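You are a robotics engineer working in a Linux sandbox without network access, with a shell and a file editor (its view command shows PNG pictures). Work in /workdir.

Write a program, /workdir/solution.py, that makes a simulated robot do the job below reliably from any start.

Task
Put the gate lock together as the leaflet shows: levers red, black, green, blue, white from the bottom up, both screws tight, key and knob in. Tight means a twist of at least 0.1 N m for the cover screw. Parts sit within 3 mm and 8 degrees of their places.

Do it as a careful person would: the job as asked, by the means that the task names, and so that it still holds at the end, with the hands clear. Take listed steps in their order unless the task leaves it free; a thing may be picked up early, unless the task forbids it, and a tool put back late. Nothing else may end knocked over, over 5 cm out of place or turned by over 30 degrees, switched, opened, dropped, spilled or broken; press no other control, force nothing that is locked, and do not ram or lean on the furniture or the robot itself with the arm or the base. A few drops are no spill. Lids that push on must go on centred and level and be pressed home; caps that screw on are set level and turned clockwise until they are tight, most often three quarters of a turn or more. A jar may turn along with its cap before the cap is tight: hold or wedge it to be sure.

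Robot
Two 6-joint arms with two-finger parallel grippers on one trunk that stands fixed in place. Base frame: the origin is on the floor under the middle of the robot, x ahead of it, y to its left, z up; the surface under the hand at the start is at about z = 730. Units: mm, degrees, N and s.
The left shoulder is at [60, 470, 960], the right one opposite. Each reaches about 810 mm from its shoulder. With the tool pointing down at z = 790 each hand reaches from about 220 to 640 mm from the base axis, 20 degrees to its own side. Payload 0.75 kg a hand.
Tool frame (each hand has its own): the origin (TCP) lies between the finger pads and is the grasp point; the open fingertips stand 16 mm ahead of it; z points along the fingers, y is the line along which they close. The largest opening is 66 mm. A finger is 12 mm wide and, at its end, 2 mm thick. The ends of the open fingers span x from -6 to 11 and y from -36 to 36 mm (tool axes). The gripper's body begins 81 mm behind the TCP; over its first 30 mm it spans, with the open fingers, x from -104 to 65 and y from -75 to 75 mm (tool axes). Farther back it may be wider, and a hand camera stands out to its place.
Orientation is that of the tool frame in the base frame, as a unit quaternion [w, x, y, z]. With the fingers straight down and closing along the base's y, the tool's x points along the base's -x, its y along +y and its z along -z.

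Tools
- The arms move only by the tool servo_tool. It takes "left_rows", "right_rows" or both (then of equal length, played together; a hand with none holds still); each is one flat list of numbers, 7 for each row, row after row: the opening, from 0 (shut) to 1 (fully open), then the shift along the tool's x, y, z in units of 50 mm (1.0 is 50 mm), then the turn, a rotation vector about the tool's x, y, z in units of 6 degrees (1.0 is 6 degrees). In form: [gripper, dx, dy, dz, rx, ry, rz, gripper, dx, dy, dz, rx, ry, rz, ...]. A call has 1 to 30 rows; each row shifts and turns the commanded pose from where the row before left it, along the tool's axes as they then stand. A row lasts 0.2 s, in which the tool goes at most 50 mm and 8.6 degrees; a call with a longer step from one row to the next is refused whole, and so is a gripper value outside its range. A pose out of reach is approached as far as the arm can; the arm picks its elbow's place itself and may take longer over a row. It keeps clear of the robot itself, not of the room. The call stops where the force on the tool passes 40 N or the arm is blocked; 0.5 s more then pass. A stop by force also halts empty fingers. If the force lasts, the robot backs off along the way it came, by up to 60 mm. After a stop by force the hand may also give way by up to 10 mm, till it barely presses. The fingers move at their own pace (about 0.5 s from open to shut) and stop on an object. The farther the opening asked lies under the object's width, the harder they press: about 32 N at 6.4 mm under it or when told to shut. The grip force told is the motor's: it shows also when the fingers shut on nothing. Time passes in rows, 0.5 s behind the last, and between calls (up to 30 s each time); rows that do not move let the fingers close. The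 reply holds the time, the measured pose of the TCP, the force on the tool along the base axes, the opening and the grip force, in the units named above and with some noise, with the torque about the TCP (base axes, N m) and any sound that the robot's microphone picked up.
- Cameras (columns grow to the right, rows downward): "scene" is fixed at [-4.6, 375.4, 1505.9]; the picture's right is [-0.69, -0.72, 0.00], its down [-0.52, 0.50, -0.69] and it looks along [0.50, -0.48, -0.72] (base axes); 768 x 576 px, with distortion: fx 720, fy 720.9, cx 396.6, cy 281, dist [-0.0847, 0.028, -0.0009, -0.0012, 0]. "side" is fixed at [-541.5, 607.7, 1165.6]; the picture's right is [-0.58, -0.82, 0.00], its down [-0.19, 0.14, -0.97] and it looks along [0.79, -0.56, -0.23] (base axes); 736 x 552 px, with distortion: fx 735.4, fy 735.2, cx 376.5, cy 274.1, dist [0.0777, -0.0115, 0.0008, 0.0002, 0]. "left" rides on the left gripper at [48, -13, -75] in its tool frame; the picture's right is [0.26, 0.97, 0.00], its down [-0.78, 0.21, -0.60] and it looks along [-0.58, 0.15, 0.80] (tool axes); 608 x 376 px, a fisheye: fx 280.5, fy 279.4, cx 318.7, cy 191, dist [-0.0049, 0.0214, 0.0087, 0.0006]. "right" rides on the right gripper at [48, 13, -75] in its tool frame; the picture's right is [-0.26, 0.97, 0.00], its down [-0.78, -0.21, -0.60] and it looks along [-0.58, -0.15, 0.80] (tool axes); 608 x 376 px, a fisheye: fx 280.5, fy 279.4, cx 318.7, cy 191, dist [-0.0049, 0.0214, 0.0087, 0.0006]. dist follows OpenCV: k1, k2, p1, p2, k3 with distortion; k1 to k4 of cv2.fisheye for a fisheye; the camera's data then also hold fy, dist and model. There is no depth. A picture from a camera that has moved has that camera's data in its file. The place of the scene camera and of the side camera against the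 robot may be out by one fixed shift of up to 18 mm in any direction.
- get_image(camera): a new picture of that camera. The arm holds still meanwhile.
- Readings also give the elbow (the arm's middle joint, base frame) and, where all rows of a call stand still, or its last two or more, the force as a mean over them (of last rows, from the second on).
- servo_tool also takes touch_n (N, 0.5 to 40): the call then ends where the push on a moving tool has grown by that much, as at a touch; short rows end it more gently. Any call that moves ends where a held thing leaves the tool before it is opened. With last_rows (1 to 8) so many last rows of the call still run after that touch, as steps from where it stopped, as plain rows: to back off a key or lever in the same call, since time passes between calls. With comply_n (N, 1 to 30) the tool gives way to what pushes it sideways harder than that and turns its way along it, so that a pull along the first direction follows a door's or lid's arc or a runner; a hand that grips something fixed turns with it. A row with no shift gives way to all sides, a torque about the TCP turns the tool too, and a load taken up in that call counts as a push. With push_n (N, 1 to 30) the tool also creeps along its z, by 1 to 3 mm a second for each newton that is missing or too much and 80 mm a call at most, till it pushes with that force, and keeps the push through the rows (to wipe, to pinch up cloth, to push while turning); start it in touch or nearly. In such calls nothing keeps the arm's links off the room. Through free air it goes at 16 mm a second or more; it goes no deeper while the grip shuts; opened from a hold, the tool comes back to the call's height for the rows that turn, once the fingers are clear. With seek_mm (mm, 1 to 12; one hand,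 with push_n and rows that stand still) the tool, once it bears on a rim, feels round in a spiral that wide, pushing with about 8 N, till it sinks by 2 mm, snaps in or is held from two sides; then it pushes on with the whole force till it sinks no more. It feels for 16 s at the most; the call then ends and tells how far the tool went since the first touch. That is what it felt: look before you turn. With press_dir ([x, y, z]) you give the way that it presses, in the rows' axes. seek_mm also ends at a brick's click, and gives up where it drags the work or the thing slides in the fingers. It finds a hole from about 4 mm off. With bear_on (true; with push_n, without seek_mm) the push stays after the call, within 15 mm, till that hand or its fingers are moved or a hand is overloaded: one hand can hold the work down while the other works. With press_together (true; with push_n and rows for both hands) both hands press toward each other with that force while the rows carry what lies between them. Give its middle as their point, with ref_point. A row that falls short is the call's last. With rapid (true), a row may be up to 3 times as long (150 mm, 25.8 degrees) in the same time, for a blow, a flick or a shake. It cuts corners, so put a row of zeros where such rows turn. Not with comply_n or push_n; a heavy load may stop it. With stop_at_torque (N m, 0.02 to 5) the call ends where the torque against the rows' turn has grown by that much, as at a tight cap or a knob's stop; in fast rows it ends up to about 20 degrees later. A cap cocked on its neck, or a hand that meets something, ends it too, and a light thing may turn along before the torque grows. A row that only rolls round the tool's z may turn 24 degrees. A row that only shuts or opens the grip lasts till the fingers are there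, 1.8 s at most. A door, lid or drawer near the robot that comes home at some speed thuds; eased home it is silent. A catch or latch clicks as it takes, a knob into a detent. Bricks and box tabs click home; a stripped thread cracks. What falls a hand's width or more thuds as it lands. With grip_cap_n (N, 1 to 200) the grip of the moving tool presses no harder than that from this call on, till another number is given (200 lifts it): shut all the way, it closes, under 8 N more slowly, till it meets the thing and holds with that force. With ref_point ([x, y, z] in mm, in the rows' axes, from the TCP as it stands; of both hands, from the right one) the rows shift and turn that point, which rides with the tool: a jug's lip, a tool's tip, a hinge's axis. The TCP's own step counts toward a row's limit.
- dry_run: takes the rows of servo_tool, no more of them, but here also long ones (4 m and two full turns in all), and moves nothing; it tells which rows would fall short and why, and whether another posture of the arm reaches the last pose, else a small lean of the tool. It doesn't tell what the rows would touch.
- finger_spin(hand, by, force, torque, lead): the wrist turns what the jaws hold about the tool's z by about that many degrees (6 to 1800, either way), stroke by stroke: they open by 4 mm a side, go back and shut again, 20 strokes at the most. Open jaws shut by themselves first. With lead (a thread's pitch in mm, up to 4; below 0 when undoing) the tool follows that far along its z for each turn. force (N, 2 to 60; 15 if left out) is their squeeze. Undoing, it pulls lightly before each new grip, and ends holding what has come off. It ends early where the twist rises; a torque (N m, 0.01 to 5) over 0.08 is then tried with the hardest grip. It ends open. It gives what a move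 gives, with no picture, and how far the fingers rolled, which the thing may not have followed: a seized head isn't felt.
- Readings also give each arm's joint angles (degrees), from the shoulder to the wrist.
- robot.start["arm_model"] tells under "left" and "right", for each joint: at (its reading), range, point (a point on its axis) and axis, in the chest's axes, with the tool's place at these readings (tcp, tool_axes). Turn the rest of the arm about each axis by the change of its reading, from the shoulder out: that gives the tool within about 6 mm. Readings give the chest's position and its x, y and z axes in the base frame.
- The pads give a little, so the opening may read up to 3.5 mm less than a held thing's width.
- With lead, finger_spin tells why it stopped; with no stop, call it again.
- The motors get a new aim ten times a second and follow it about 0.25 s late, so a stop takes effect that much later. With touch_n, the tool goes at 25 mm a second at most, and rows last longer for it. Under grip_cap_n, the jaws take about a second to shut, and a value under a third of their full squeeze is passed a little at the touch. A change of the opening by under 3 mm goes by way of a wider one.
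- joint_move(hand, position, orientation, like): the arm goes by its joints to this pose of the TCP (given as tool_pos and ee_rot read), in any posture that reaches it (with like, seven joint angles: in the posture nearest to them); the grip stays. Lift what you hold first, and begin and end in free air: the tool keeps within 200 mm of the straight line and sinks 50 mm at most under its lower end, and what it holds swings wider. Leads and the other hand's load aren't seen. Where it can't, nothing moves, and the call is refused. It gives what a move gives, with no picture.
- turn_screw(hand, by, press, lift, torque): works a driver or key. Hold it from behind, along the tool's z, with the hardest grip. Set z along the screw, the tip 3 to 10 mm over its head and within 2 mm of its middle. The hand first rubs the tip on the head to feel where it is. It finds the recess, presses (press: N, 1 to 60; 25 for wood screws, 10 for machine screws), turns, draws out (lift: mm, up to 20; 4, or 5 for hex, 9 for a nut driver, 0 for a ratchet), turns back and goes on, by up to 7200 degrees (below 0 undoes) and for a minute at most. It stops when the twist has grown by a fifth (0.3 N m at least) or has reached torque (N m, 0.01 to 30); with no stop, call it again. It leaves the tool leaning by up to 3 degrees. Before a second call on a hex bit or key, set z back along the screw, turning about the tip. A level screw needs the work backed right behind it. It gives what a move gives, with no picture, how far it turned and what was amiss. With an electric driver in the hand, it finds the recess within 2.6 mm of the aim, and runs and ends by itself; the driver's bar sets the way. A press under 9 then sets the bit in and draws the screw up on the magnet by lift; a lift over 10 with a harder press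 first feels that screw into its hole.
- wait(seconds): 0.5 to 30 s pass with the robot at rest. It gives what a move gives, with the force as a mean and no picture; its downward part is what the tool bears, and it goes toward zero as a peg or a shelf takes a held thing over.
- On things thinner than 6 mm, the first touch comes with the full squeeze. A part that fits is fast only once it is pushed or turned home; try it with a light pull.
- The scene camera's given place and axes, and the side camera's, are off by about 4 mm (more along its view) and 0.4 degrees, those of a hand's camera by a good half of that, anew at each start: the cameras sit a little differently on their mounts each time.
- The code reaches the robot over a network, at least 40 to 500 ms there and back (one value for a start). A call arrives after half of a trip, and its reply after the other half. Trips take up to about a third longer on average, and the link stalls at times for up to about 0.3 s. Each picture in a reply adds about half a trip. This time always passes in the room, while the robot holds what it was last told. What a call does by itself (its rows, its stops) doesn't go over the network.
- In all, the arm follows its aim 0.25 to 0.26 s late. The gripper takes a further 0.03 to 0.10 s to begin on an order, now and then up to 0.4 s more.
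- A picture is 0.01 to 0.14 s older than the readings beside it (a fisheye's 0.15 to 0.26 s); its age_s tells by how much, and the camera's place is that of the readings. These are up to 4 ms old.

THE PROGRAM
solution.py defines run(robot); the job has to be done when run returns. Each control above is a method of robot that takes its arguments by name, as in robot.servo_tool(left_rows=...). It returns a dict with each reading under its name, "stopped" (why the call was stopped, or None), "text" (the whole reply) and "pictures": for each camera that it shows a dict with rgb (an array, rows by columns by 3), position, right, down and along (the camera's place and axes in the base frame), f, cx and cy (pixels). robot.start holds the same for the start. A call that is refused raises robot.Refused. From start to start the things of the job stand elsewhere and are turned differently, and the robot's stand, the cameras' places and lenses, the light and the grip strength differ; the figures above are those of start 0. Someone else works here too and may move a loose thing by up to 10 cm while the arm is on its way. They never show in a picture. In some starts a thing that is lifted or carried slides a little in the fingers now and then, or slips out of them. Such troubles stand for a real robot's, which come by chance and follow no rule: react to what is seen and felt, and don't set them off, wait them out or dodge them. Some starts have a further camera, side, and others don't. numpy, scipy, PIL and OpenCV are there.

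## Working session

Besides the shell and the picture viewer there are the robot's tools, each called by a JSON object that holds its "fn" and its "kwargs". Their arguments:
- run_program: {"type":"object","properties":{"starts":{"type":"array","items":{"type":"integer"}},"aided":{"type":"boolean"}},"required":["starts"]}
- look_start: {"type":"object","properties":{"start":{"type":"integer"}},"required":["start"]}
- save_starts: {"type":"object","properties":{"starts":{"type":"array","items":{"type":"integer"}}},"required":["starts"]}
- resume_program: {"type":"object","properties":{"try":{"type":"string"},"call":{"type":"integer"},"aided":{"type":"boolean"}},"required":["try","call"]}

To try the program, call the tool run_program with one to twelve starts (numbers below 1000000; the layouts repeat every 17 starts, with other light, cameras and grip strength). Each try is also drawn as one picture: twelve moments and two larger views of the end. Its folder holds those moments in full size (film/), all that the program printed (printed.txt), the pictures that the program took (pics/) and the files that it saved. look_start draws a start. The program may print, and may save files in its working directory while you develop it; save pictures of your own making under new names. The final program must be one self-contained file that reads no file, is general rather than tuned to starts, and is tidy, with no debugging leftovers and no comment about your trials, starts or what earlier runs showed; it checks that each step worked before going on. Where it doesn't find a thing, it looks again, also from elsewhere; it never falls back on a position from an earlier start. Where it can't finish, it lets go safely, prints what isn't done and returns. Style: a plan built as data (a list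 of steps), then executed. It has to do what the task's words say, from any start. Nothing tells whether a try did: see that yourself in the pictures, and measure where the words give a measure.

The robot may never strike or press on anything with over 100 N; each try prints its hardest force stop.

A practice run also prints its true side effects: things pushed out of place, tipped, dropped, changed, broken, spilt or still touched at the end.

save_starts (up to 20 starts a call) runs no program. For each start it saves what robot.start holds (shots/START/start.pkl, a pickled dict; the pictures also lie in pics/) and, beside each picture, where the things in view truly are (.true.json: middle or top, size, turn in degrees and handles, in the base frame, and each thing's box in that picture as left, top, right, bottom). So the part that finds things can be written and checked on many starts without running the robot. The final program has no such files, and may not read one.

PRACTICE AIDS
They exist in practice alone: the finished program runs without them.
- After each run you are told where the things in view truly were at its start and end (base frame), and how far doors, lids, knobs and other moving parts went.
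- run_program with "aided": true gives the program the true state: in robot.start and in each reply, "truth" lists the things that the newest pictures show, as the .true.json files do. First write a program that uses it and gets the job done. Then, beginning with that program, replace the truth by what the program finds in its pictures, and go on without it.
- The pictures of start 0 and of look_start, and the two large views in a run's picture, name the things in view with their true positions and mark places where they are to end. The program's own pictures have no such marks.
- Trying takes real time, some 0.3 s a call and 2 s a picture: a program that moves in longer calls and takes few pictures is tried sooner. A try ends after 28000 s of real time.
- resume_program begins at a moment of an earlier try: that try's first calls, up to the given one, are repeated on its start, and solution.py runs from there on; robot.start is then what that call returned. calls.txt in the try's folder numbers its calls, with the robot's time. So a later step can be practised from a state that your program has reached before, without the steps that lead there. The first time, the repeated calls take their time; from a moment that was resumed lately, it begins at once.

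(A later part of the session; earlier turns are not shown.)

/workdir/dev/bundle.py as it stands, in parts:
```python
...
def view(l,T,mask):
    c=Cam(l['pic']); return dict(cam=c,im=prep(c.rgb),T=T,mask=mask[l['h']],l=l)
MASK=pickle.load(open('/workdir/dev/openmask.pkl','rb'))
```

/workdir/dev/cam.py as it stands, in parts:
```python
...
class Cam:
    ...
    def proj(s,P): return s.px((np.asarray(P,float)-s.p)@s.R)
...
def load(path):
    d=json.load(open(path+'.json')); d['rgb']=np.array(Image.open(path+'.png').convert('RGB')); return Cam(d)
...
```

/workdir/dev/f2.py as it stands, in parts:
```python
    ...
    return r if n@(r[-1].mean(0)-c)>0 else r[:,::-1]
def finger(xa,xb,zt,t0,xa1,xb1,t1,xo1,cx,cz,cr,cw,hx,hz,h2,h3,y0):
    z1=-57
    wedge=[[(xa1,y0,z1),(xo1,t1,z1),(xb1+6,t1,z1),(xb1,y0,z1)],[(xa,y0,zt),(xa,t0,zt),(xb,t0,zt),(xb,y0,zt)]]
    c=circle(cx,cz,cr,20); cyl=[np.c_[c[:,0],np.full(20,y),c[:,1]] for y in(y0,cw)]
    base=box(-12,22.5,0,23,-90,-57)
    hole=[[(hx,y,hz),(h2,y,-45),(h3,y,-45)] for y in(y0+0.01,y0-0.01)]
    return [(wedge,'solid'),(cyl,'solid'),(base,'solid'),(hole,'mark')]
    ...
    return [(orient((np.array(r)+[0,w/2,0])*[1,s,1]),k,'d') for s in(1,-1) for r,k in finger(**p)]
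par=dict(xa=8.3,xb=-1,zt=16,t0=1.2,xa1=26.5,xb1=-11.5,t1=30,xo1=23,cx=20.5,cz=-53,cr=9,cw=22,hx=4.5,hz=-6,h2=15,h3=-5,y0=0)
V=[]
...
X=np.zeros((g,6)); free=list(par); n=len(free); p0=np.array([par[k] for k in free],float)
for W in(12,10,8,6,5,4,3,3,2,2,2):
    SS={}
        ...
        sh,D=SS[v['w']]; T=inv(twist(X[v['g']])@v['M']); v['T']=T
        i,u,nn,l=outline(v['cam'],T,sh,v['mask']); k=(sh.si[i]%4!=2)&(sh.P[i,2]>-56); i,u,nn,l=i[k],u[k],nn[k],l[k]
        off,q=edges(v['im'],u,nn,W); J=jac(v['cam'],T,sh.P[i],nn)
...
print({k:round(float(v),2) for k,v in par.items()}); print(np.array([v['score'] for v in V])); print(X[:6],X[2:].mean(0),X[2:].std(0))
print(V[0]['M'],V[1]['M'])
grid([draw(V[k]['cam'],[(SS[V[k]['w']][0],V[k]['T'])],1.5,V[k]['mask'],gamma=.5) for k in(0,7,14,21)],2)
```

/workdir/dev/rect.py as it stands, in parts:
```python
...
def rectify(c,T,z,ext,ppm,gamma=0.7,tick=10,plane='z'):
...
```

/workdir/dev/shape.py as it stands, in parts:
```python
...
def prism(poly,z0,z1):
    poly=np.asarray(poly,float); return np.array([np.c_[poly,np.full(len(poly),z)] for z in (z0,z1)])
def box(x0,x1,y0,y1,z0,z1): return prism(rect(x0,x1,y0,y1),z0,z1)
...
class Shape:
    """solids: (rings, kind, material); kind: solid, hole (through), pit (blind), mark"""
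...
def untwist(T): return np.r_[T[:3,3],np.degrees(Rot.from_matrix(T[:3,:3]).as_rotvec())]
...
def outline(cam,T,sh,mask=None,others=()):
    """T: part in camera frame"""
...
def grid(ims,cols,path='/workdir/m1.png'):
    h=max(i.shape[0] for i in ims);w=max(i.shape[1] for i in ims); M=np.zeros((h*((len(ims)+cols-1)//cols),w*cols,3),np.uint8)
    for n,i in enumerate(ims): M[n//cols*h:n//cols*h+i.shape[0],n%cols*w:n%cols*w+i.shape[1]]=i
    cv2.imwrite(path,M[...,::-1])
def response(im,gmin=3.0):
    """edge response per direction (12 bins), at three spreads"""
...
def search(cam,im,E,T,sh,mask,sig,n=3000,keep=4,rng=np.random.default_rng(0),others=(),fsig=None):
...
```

View /workdir/m1.png

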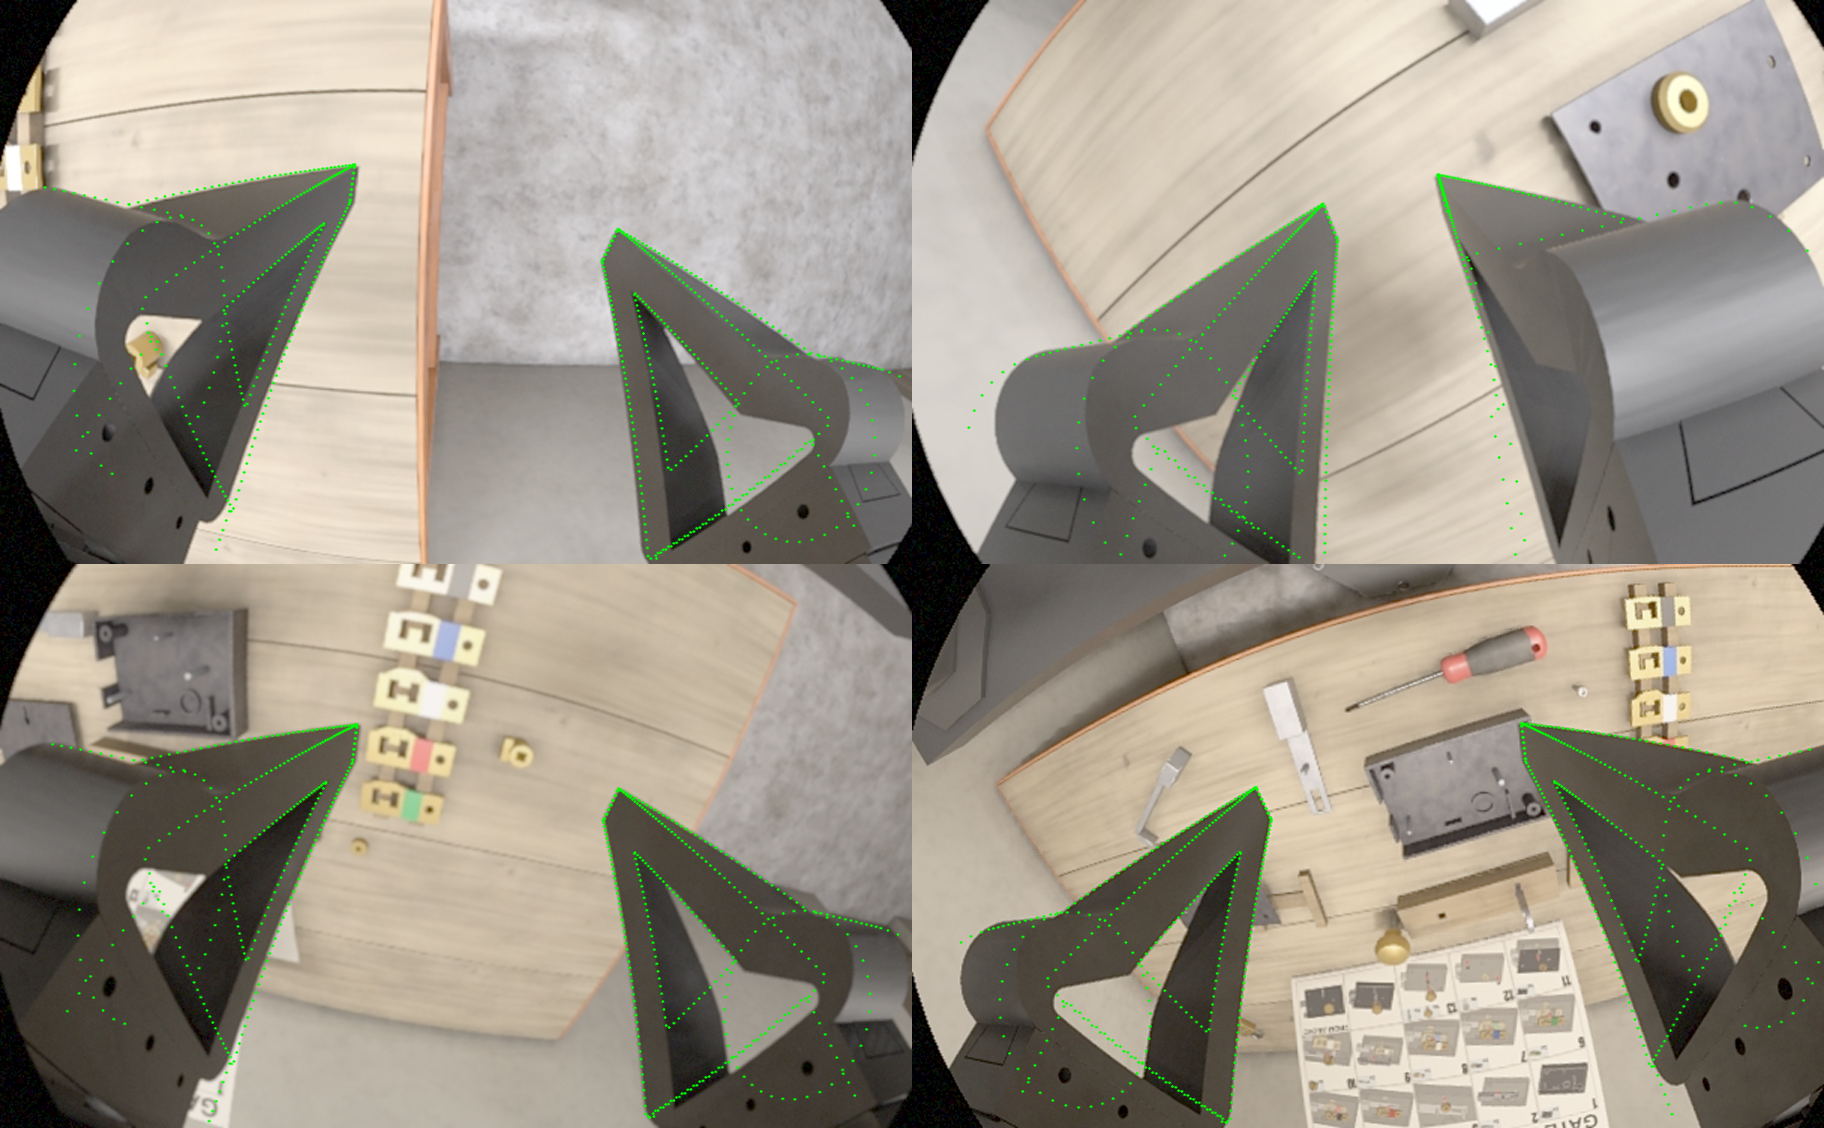

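```bash
cd /workdir; python3 - <<'E'
s=open('dev/f2.py').read()
s=s.replace("h2,h3,y0):","h2,h3,y0,y1):").replace("(xa1,y0,z1)","(xa1,y1,z1)").replace("(xb1,y0,z1)","(xb1,y1,z1)").replace("for y in(y0,cw)","for y in(y1,cw)")
s=s.replace("hole=[[(hx,y,hz),(h2,y,-45),(h3,y,-45)] for y in(y0+0.01,y0-0.01)]","Y=lambda z:y0+(y1-y0)*(zt-z)/(zt-z1)\n    hole=[[(hx,Y(hz)+e,hz),(h2,Y(-45)+e,-45),(h3,Y(-45)+e,-45)] for e in(0.01,-0.01)]")
s=s.replace("cx=20.5,cz=-53,cr=9,cw=22","cx=20,cz=-52,cr=8.5,cw=22").replace("y0=0)","y0=0,y1=2)").replace("base=box(-12,22.5,0,23,-90,-57)","base=box(-12,21,2,24,-90,-58)")
s=s.replace("k=(sh.si[i]%4!=2)&(sh.P[i,2]>-56)","P=sh.P[i]; m=sh.si[i]%4; k=((m==0)&(P[:,2]>-42))|((m==0)&(P[:,2]>-52)&(P[:,0]<0))|((m==3)&(P[:,2]>-44.9))|((m==1)&(P[:,0]>24)&(P[:,2]>-57))")
s=s.replace("for W in(12,10,8,6,5,4,3,3,2,2,2)","for W in(16,14,12,10,8,8,6,5,4,3,3,2,2,2)")
s=s.replace("print(V[0]['M'],V[1]['M'])","""for hh in(0,1):
    A=[v for v in V[12:] if v['g']%2==hh]; M0=A[0]['M']
    G=np.array([np.r_[v['M'][:3,3],untwist(inv(M0)@v['M'])[3:]] for v in A]); Tr=np.array([np.r_[inv(v['T'])[:3,3],untwist(inv(M0)@inv(v['T']))[3:]] for v in A])
    print('given',G.mean(0),G.std(0),'true',Tr.mean(0),Tr.std(0))""")
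open('dev/f2.py','w').write(s)
E
python3 dev/f2.py
```

```text
{'xa': 9.34, 'xb': -0.83, 'zt': 16.02, 't0': 0.93, 'xa1': 29.86, 'xb1': -27.39, 't1': 33.16, 'xo1': 23.58, 'cx': 18.97, 'cz': -49.88, 'cr': 8.93, 'cw': 25.69, 'hx': 2.8, 'hz': -1.55, 'h2': 11.26, 'h3': -13.01, 'y0': -0.03, 'y1': 7.32}
[0.63 0.53 0.74 0.66 0.5  0.42 0.53 0.46 0.6  0.55 0.11 0.11 0.77 0.77 0.68 0.76 0.78 0.69 0.74 0.73 0.78 0.73 0.74 0.7  0.67 0.72 0.76 0.74 0.75 0.77 0.73 0.67 0.71 0.74 0.76 0.72 0.73 0.75 0.75
 0.72 0.77 0.76 0.76 0.76 0.77 0.72]
[[ 1.23 -2.07 -1.51 -0.06  0.19 -0.2 ]
 [-2.86  0.2   3.17  0.24  0.29  0.54]
 [ 0.53 -0.59 -1.49 -0.04  0.04 -0.03]
 [ 0.36  0.6   0.83 -0.16  0.08  0.12]
 [-0.02 -1.61 -2.   -0.08 -0.18 -0.21]
 [ 0.73 -1.09 -1.71 -0.02 -0.06 -0.24]] [ 0.23  0.2  -0.58 -0.05 -0.01 -0.04] [1.83 1.23 2.37 0.12 0.14 0.16]
given [ 47.72 -12.56 -74.3    0.07   0.    -0.02] [0.44 0.35 0.27 0.05 0.05 0.07] true [ 47.66 -12.82 -74.68   0.05   0.08  -0.03] [1.72 1.12 2.26 0.12 0.13 0.15]
given [ 47.68  12.55 -74.65   0.1   -0.03   0.03] [0.42 0.45 0.18 0.06 0.06 0.08] true [ 48.22  13.01 -75.37   0.1    0.01   0.03] [1.57 1.07 2.39 0.12 0.11 0.09]
```

View /workdir/m1.png

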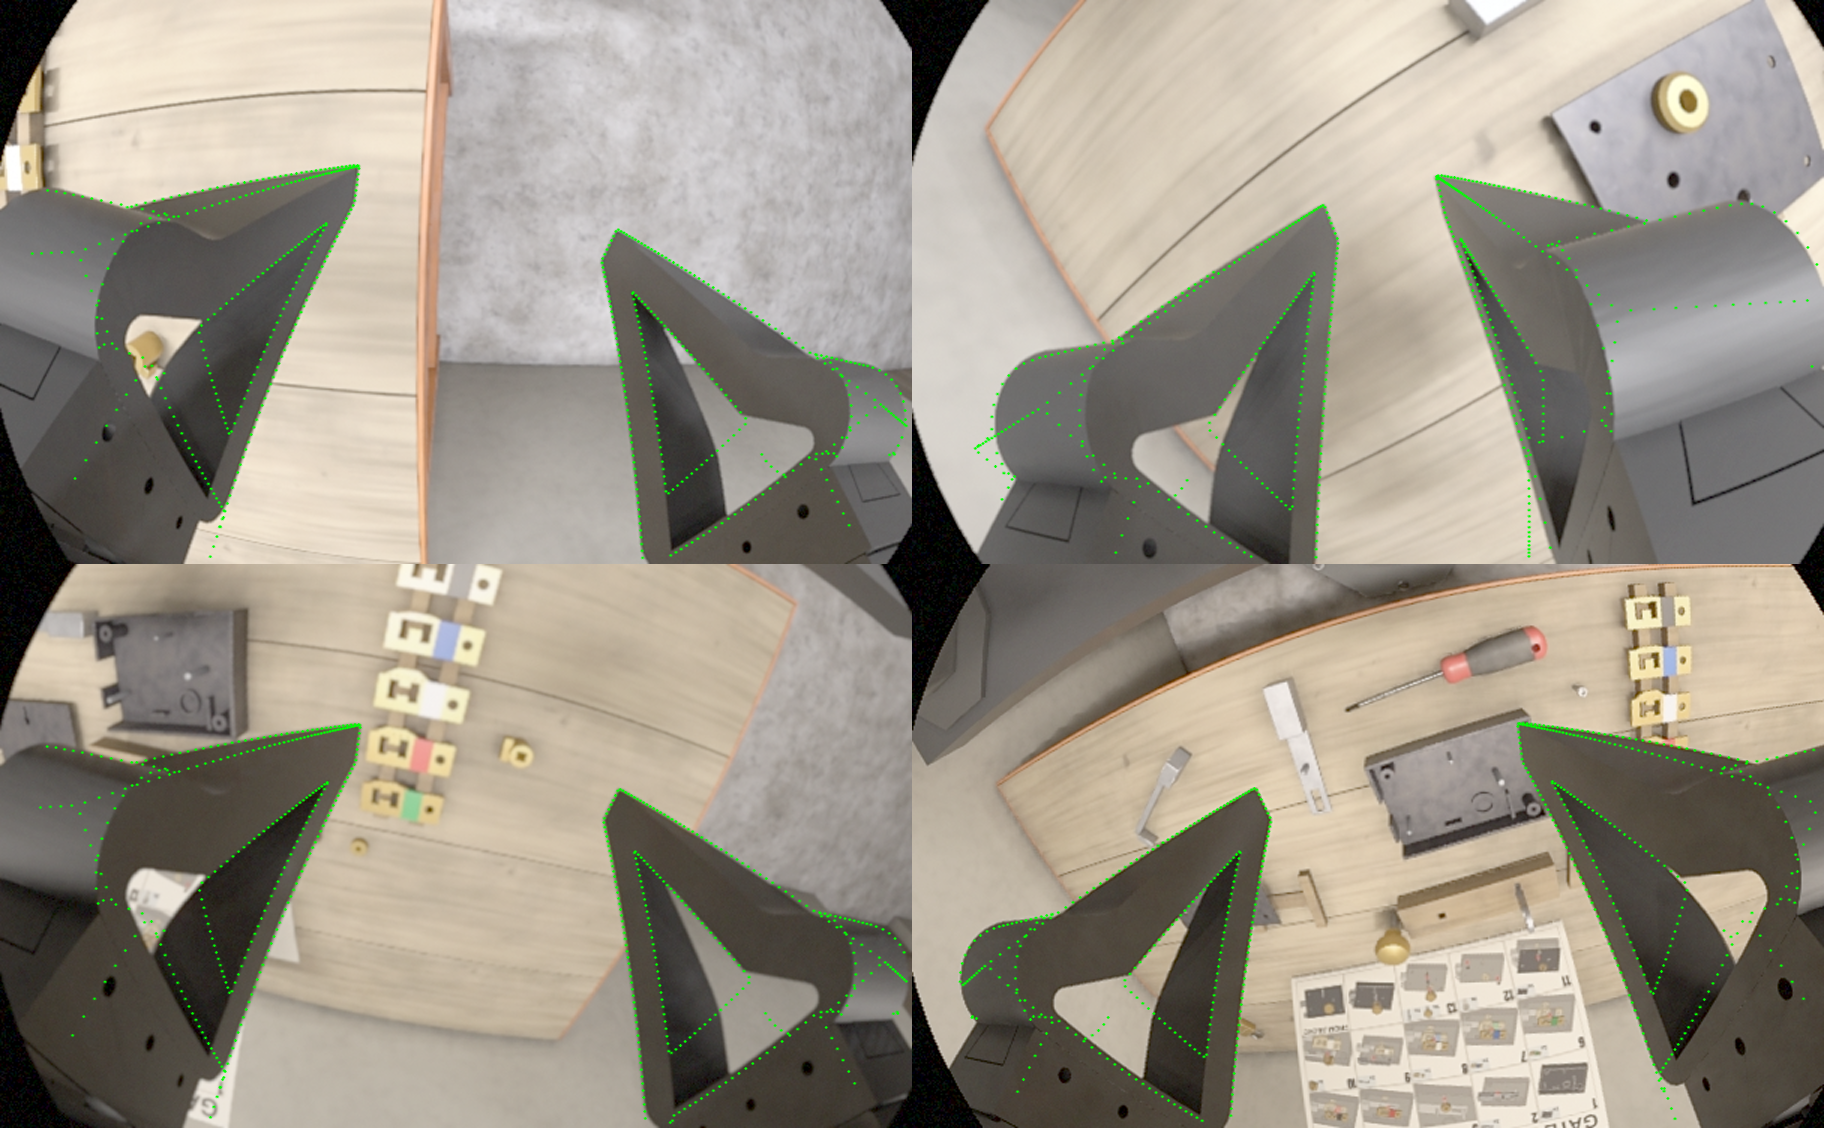

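```bash
cd /workdir; python3 - <<'E'
s=open('dev/f2.py').read()
import re
s=re.sub(r"par=dict\(xa=8.3.*\n","par=dict(xa=9.3,xb=-.8,zt=16,t0=.9,xa1=22.5,xb1=-27.4,t1=29,xo1=24.5,cx=19,cz=-49.9,cr=8.9,cw=25.7,hx=2.8,hz=-1.5,h2=11.3,h3=-13,y0=0,y1=7.3)\n",s)
s=s.replace("for W in(16,14,12,10,8,8,6,5,4,3,3,2,2,2)","for W in(8,6,5,4,3,3,2,2,2)").replace("base=box(-12,21,2,24,-90,-58)","base=box(-20,20,9,30,-90,-56)").replace("(m==0)&(P[:,2]>-42)","(m==0)&(P[:,2]>-36)")
open('dev/f2.py','w').write(s)
E
python3 dev/f2.py; python3 - <<'E'
import sys; sys.path.insert(0,'/workdir/dev')
from bundle import *
L=pickle.load(open('/workdir/runs/004_start2/log.pkl','rb')); M=pickle.load(open('/workdir/runs/005_start4/log.pkl','rb'))
def cr(l,name,sz=(130,130),k=0):
    t=l['truth']; t=t['things'] if isinstance(t,dict) else t
    c=Cam(l['pic']); t=[x for x in t if name in x['name']]
    if not t: return np.zeros((390,390,3),np.uint8)
    b=min(t,key=lambda x:abs(x['box'][0]-318))['box']
    return cv2.resize(cv2.getRectSubPix(c.rgb,sz,((b[0]+b[2])/2,(b[1]+b[3])/2)),(390,390),interpolation=cv2.INTER_CUBIC)
ims=[cr(L[k],'key',(220,220)) for k in range(58,63)]+[cr(L[k],'knob',(200,200)) for k in range(65,70)]+[cr(M[k],'cover screw',(70,70)) for k in (8,10,12,14,15)]+[cr(M[k],'follower',(100,100)) for k in (32,34,36,38,40)]
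grid(ims,5,'/workdir/m2.png')
E
```

```text
{'xa': 8.76, 'xb': -1.16, 'zt': 16.03, 't0': 1.51, 'xa1': 22.81, 'xb1': -27.62, 't1': 32.8, 'xo1': 23.34, 'cx': 18.83, 'cz': -49.93, 'cr': 8.76, 'cw': 25.73, 'hx': 2.48, 'hz': -1.59, 'h2': 10.95, 'h3': -13.26, 'y0': -0.01, 'y1': 7.27}
[0.68 0.6  0.76 0.7  0.53 0.47 0.56 0.49 0.63 0.56 0.09 0.09 0.78 0.77 0.69 0.77 0.75 0.74 0.76 0.72 0.81 0.72 0.36 0.76 0.24 0.7  0.78 0.72 0.79 0.75 0.79 0.29 0.71 0.72 0.75 0.76 0.76 0.73 0.78
 0.67 0.79 0.74 0.79 0.76 0.8  0.73]
[[ 0.9  -2.09 -1.5  -0.04  0.19 -0.26]
 [-3.2   0.19  3.13  0.2   0.29  0.48]
 [ 0.2  -0.58 -1.52 -0.04  0.07 -0.05]
 [ 0.05  0.61  0.74 -0.14  0.12  0.17]
 [-0.33 -1.63 -2.12 -0.1  -0.11 -0.26]
 [ 0.41 -1.04 -1.59  0.01 -0.06 -0.09]] [ 0.09  0.15 -0.75 -0.04  0.01  0.03] [1.46 1.03 2.53 0.13 0.16 0.19]
given [ 47.72 -12.56 -74.3    0.07   0.    -0.02] [0.44 0.35 0.27 0.05 0.05 0.07] true [ 47.84 -12.78 -75.23   0.05   0.06  -0.01] [1.46 1.09 2.46 0.16 0.2  0.14]
given [ 47.68  12.55 -74.65   0.1   -0.03   0.03] [0.42 0.45 0.18 0.06 0.06 0.08] true [ 47.68  13.02 -75.15   0.13  -0.07   0.11] [1.37 0.91 2.38 0.13 0.09 0.12]Traceback (most recent call last):
  File "<stdin>", line 10, in <module>
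  File "<stdin>", line 8, in cr
  File "<stdin>", line 8, in <lambda>
KeyError: 'box'
```

View /workdir/m2.png

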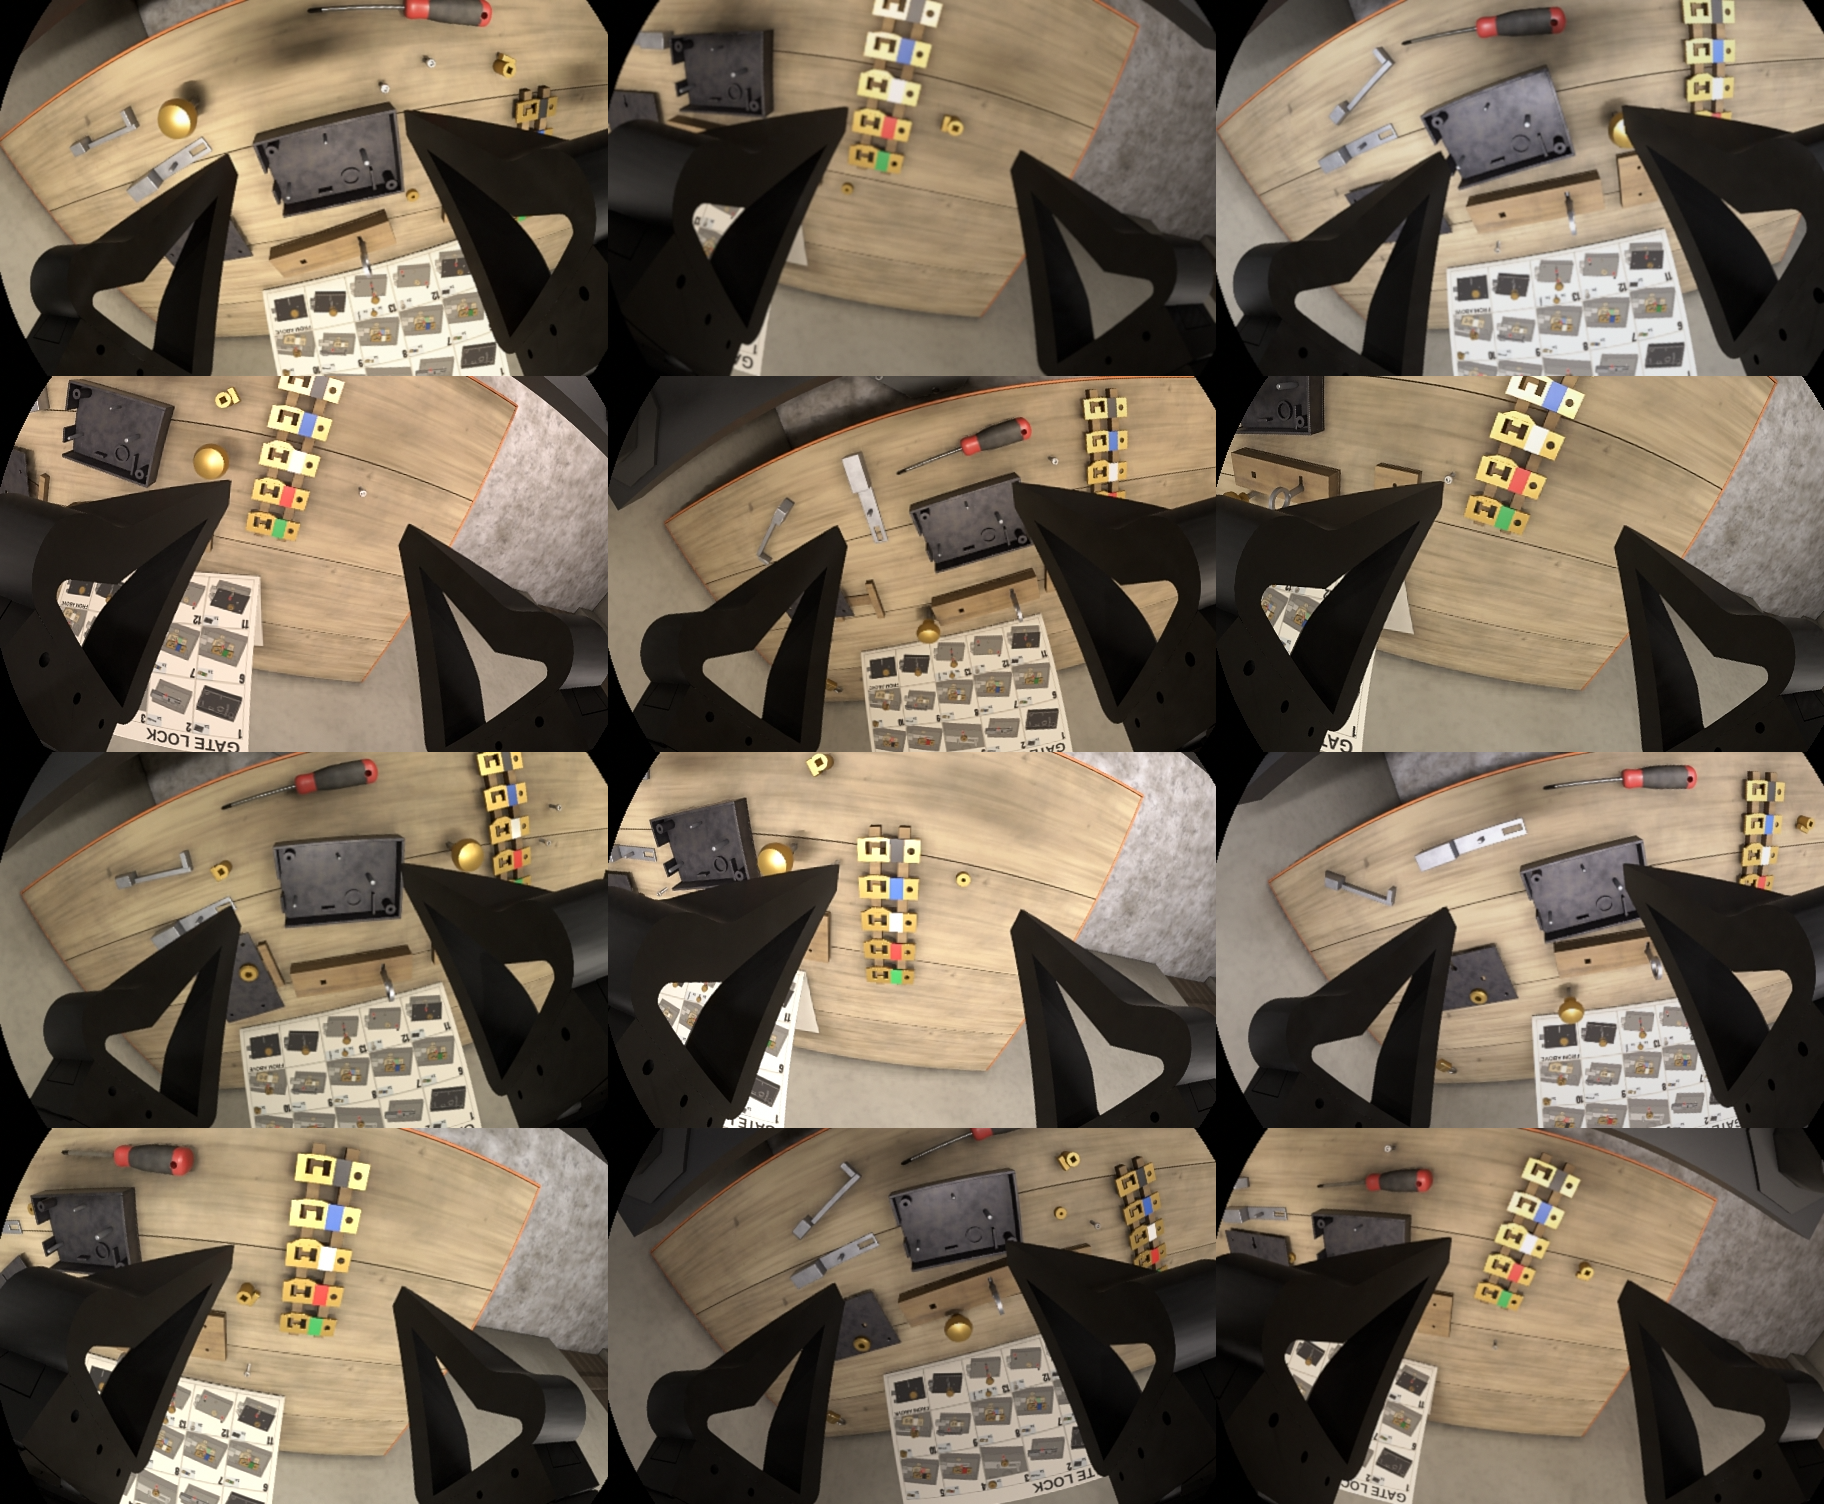

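```bash
cd /workdir; cat dev/rect.py; python3 - <<'E'
import sys; sys.path.insert(0,'/workdir/dev')
from bundle import *
L=pickle.load(open('/workdir/runs/004_start2/log.pkl','rb')); M=pickle.load(open('/workdir/runs/005_start4/log.pkl','rb'))
def cr(l,name,sz=(130,130),k=0):
    t=l['truth']; t=t['things'] if isinstance(t,dict) else t
    c=Cam(l['pic']); t=[c.proj(x['centre']) for x in t if name in x['name']]
    if not t: return np.zeros((390,390,3),np.uint8)
    b=min(t,key=lambda x:abs(x[0]-318)+abs(x[1]-190))
    return cv2.resize(cv2.getRectSubPix(c.rgb,sz,(float(b[0]),float(b[1]))),(390,390),interpolation=cv2.INTER_CUBIC)
ims=[cr(L[k],'key',(220,220)) for k in range(58,63)]+[cr(L[k],'knob',(200,200)) for k in range(65,70)]+[cr(M[k],'cover screw',(100,100)) for k in (8,10,12,14,15)]+[cr(M[k],'follower',(130,130)) for k in (32,34,36,38,40)]
grid(ims,5,'/workdir/m2.png')
E
```

```text
from bundle import *; from models0 import *
X=np.array([-0.52,-0.1,-0.13,1.93,1.07,-0.97,0.93,1.05,3.66,0.11,-0.02,-0.22])
def calcam(l):
    h=l['h']; c=Cam(l['pic']); C=T4(c.R,c.p)
    if h=='right':
        j=np.array(l['read'][h+'_joint angles']); d=np.zeros(7); d[[0,1,3,4,5,6]]=X[:6]; d[5]+=0.25
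        p,R=fk(h,j+d); p0,R0=fk(h,j); C=T4(R,p)@inv(T4(R0,p0))@C@twist(X[6:])
        C=twist([3.04,-.62,-.77,0,0,0])@T4(None,SH[h])@twist([0,0,0,.17,.4,-.23])@T4(None,-SH[h])@C
    return C
def rectify(c,T,z,ext,ppm,gamma=0.7,tick=10,plane='z'):
    xs=np.arange(ext[0],ext[1],1/ppm); ys=np.arange(ext[3],ext[2],-1/ppm); A,B=np.meshgrid(xs,ys); Z=np.full_like(A,z)
    P=np.stack({'z':[A,B,Z],'y':[A,Z,B],'x':[Z,A,B]}[plane],-1)
    u=c.px(app(T,P)).astype(np.float32); im=cv2.remap((255*(c.rgb/255.)**gamma).astype(np.uint8),u[...,0],u[...,1],cv2.INTER_CUBIC)
    for x in range(int(np.ceil(ext[0]/tick))*tick,ext[1],tick):
        for y in range(int(np.ceil(ext[2]/tick))*tick,ext[3],tick):
            cv2.circle(im,(int((x-ext[0])*ppm),int((ext[3]-y)*ppm)),1,(255,0,0) if x and y else (0,255,0),-1)
        if x%(2*tick)==0: cv2.putText(im,str(x),(int((x-ext[0])*ppm)-8,12),0,.4,(0,0,255))
    for y in range(int(np.ceil(ext[2]/tick))*tick,ext[3],tick): cv2.putText(im,str(y),(2,int((ext[3]-y)*ppm)+4),0,.4,(0,0,255))
    return im
L=pickle.load(open('/workdir/runs/004_start2/log.pkl','rb'))
def rv(k,W,z,ext,ppm,**kw): return rectify(Cam(L[k]['pic']),inv(calcam(L[k]))@W,z,ext,ppm,**kw)
Wb=T4(rz(-87),[414,-476,730]); Wl=T4(rz(-70),[331,-428,730]); Wc=T4(rz(89),[541,-464,744]); Wd=T4(rz(-99),[319,-235,745])
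if __name__=='__main__':
    e=(-90,90,-25,25)
    ims=[rv(29,Wb,3,e,5),rv(29,Wb,24,e,5),rv(46,Wl,22,e,5),rv(44,Wl,22,e,5),rv(42,Wl,0,e,5),rv(46,Wl,10,e,5),rv(51,Wd,0,(-110,110,-30,30),4),rv(52,Wd,0,(-110,110,-30,30),4)]
    grid(ims,2); a=cv2.imread('/workdir/m1.png')
    b=np.concatenate([rv(k,Wc,3,(-90,90,-65,65),3.3)[...,::-1] for k in(15,19,22)],1)
    M=np.zeros((a.shape[0]+b.shape[0],1800,3),np.uint8); M[:a.shape[0],:a.shape[1]]=a; M[a.shape[0]:,:b.shape[1]]=b; cv2.imwrite('/workdir/m1.png',M)
```

View /workdir/m2.png

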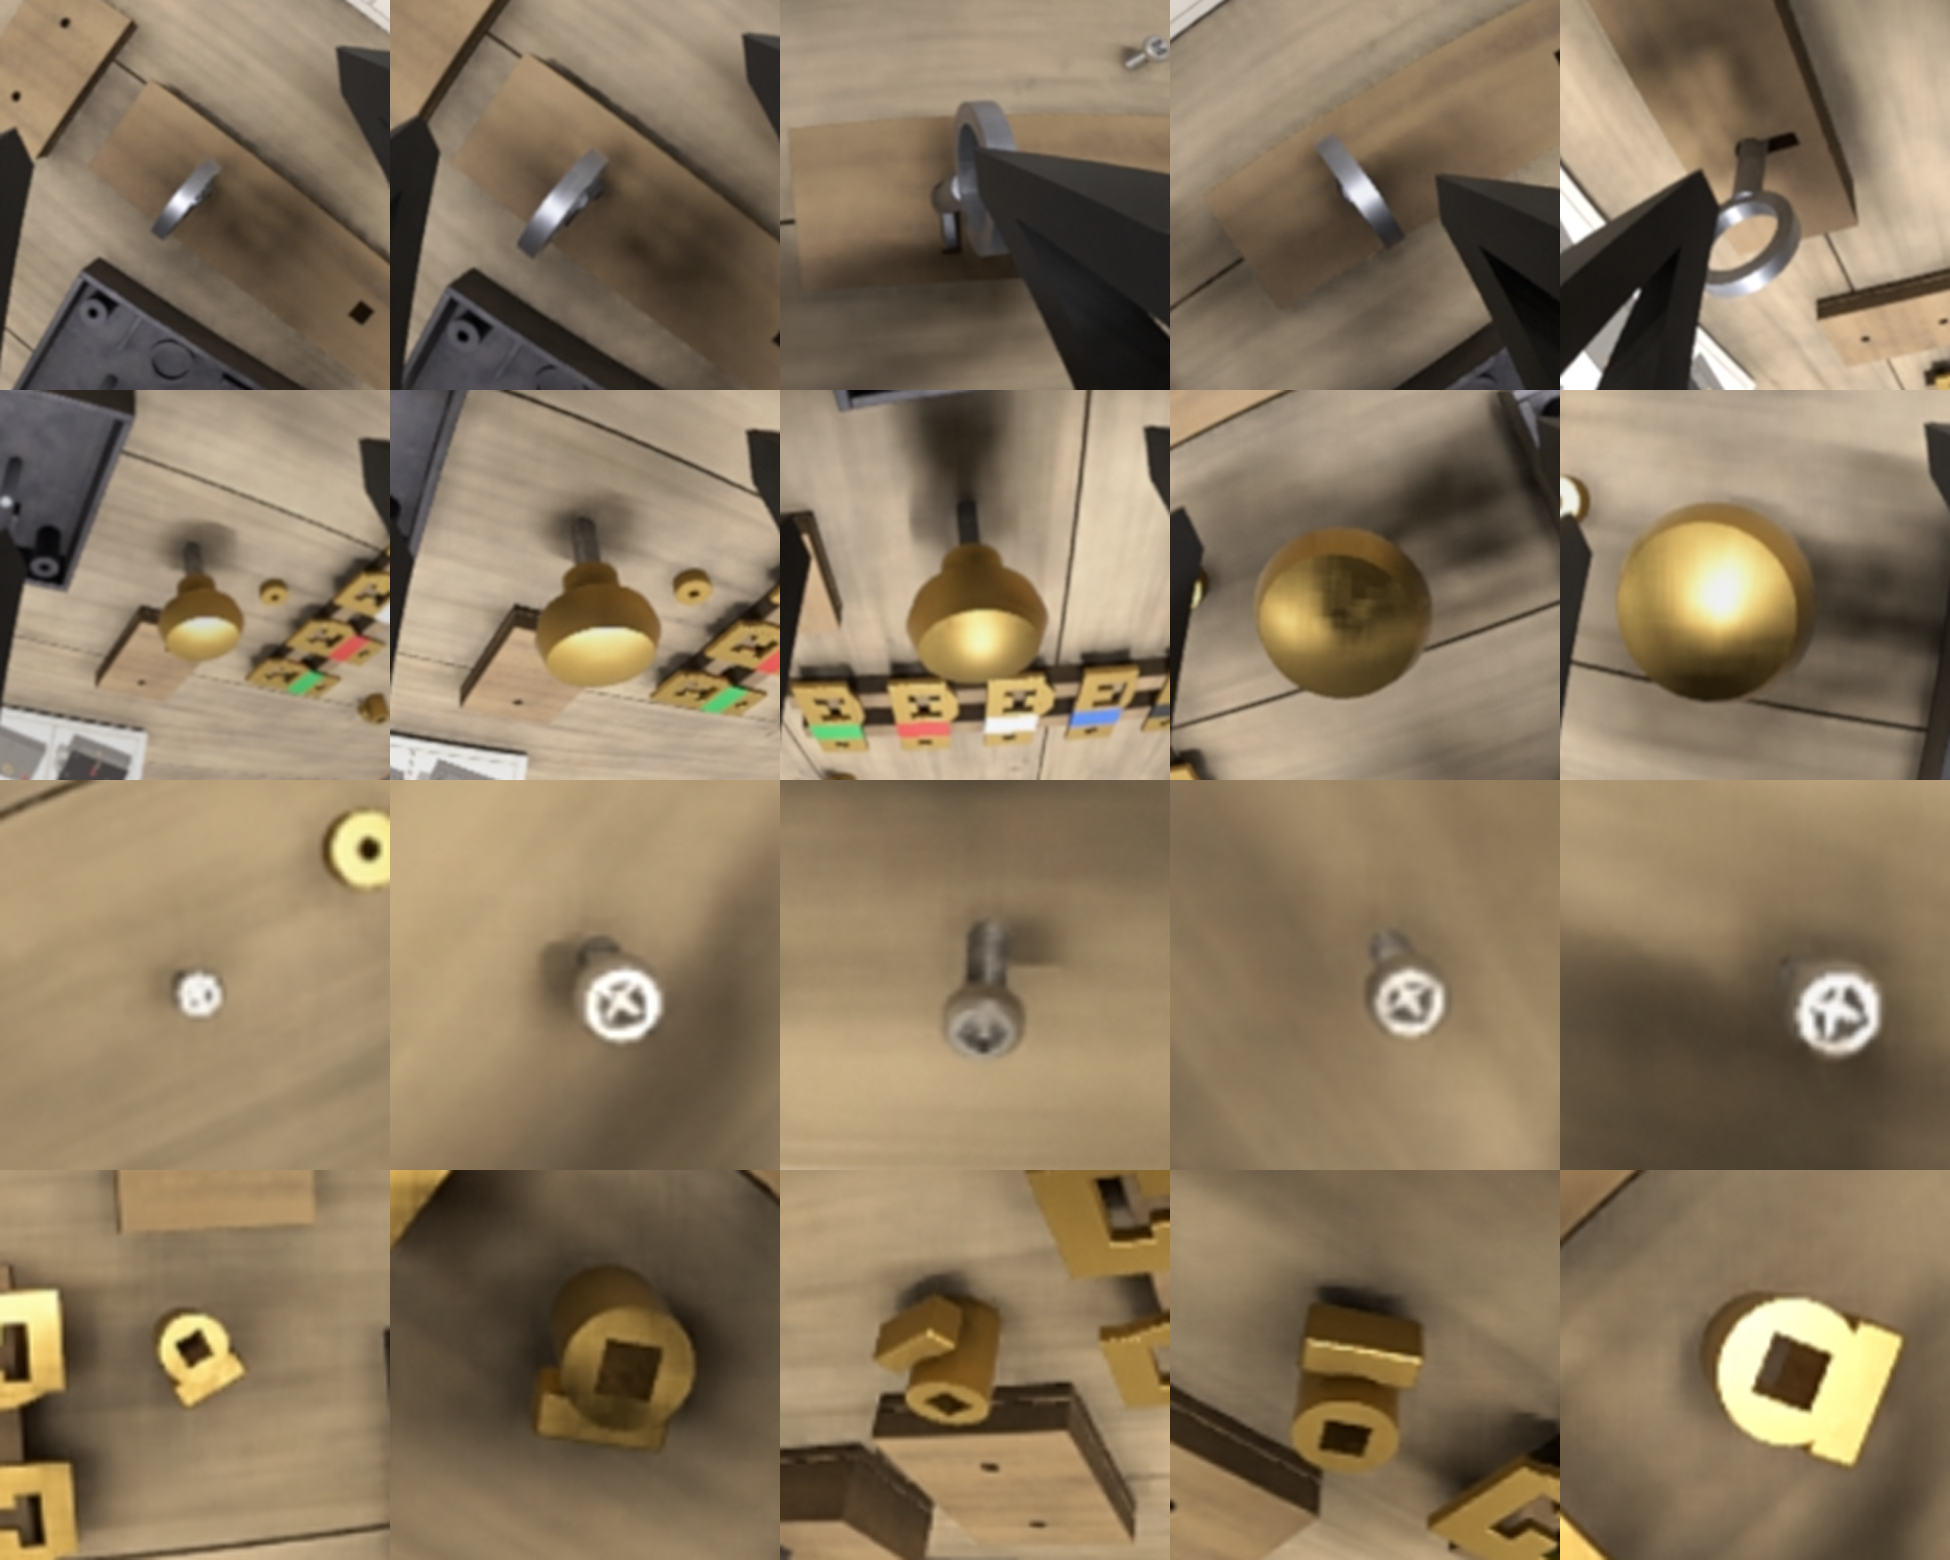

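```bash
cd /workdir; cat > dev/l1.py <<'E'
import sys; sys.path.insert(0,'/workdir/dev')
from rect import *
np.set_printoptions(precision=2,suppress=True,linewidth=200)
M=pickle.load(open('/workdir/runs/005_start4/log.pkl','rb'))
TR={}
for l in M:
    t=l['truth']; t=t['things'] if isinstance(t,dict) else t
    for x in t: TR.setdefault(x['name'],x)
COL=['red','black','green','blue','white']; BEL=dict(red=6,black=2,green=4,blue=3,white=8)
def lever(b,x0=-11,x1=66,w=15,t=4,hr=4.7,b0=24,b1=33,b2=50,b3=59,p0=30,p1=38,p2=48,p3=56,q0=-12.5,q1=5,g=-4,gw=3.5,c0=8,c1=26,cw=15):
    body=[(x0,-w),(b0,-w),(b1,-w-b),(b2,-w-b),(b3,-w),(x1,-w),(x1,w),(x0,w)]
    win=[(p0,q0),(p1,q0),(p1,g-gw),(p2,g-gw),(p2,q0),(p3,q0),(p3,q1),(p2,q1),(p2,g+gw),(p1,g+gw),(p1,q1),(p0,q1)]
    return [(prism(body,0,t),'solid','b'),(rod(0,0,hr,0,t),'hole','b'),(prism(win,0,t),'hole','b'),(box(c0,c1,-cw,cw,t,t+.05),'mark','c')]
def Wlev(c,TR=TR):
    t=TR[c+'-marked lock lever']; return T4(rz(t['yaw']),t['centre'])@T4(None,[-27.5,BEL[c]/2,-2])
if __name__=='__main__':
    W0=Wlev('white')
    rack=Shape([(app(inv(W0)@Wlev(c),r),k,m) for c in COL for r,k,m in lever(BEL[c])],2.5)
    out={}; ims=[]
    for k in list(range(16,32))+[32,33,0,1]:
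        c=Cam(M[k]['pic']); v=view(M[k],inv(T4(c.R,c.p))@W0,MASK)
        T,s,g,H=search(c,v['im'],response(v['im']),v['T'],rack,v['mask'],(7,7,5,2,2,2),n=8000,keep=6)
        print(k,round(s,2),round(g),untwist(inv(v['T'])@T)); out[k]=(T,s,g,H)
    pickle.dump(out,open('/workdir/dev/rackT.pkl','wb'))
    for col in COL:
        best=sorted(out,key=lambda k:-(out[k][1]>.35)*outline(Cam(M[k]['pic']),out[k][0]@inv(W0)@Wlev(col),Shape(lever(BEL[col])[:1]),MASK['left'])[3].sum())[:3]
        ims+=[rectify(Cam(M[k]['pic']),out[k][0]@inv(W0)@Wlev(col),4,(-18,74,-28,22),6.5) for k in best]
    grid(ims,3)
E
python3 dev/l1.py
```

```text
16 0.7 2134 [-2.06  4.58  1.73  1.25  3.03 -1.51]
17 0.59 1803 [ 3.02  1.43  2.12  1.04  2.47 -2.37]
18 0.58 2235 [ 1.02  4.86  2.47  1.34  2.44 -1.91]
19 0.64 1595 [-5.17 -0.36 -1.68  0.31  2.79 -1.95]
20 0.56 1566 [-4.21  1.76  0.43  0.98  1.79 -2.1 ]
21 0.6 2265 [ 0.49  3.41  3.28  1.13  1.41 -1.52]
22 0.65 1631 [-1.55 -1.24 -0.38  0.38  2.6  -1.58]
23 0.61 1479 [ 1.63 -2.94  0.35  0.06  2.25 -2.26]
24 0.68 2085 [-2.72 -0.01  1.43  0.91  2.98 -1.65]
25 0.59 2188 [ 5.29 -4.27  0.58  0.2   1.64 -2.42]
26 0.57 1660 [ 1.53 -2.02  1.11  0.69  1.88 -2.31]
27 0.61 2445 [ 4.79  2.86  4.98  1.5   1.09 -2.33]
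28 0.59 2320 [-0.23  1.99  2.33  1.21  1.67 -1.93]
29 0.63 1563 [-2.33 -0.95 -0.81  0.48  2.57 -2.22]
30 0.57 2523 [ 4.57  5.22  5.05  1.59  2.21 -2.22]
31 0.54 2040 [ 8.77 -0.13  3.77  1.    1.67 -2.6 ]
32 0.72 1843 [-2.16  6.76  3.06  1.47  2.65 -1.06]
33 0.65 1007 [ 2.83  2.16  3.3  -0.92  1.49 -1.51]
0 0.66 1239 [-4.8   2.36 -2.35  0.38  3.23 -1.56]
1 0.76 787 [ 1.31 -0.23 -1.4   0.56  2.07 -1.95]Traceback (most recent call last):
  File "/workdir/dev/l1.py", line 26, in <module>
    best=sorted(out,key=lambda k:-(out[k][1]>.35)*outline(Cam(M[k]['pic']),out[k][0]@inv(W0)@Wlev(col),Shape(lever(BEL[col])[:1]),MASK['left'])[3].sum())[:3]
         ~~~~~~^^^^^^^^^^^^^^^^^^^^^^^^^^^^^^^^^^^^^^^^^^^^^^^^^^^^^^^^^^^^^^^^^^^^^^^^^^^^^^^^^^^^^^^^^^^^^^^^^^^^^^^^^^^^^^^^^^^^^^^^^^^^^^^^^^^^^^^^^^
  File "/workdir/dev/l1.py", line 26, in <lambda>
    best=sorted(out,key=lambda k:-(out[k][1]>.35)*outline(Cam(M[k]['pic']),out[k][0]@inv(W0)@Wlev(col),Shape(lever(BEL[col])[:1]),MASK['left'])[3].sum())[:3]
                                 ^^^^^^^^^^^^^^^^
TypeError: The numpy boolean negative, the `-` operator, is not supported, use the `~` operator or the logical_not function instead.
```

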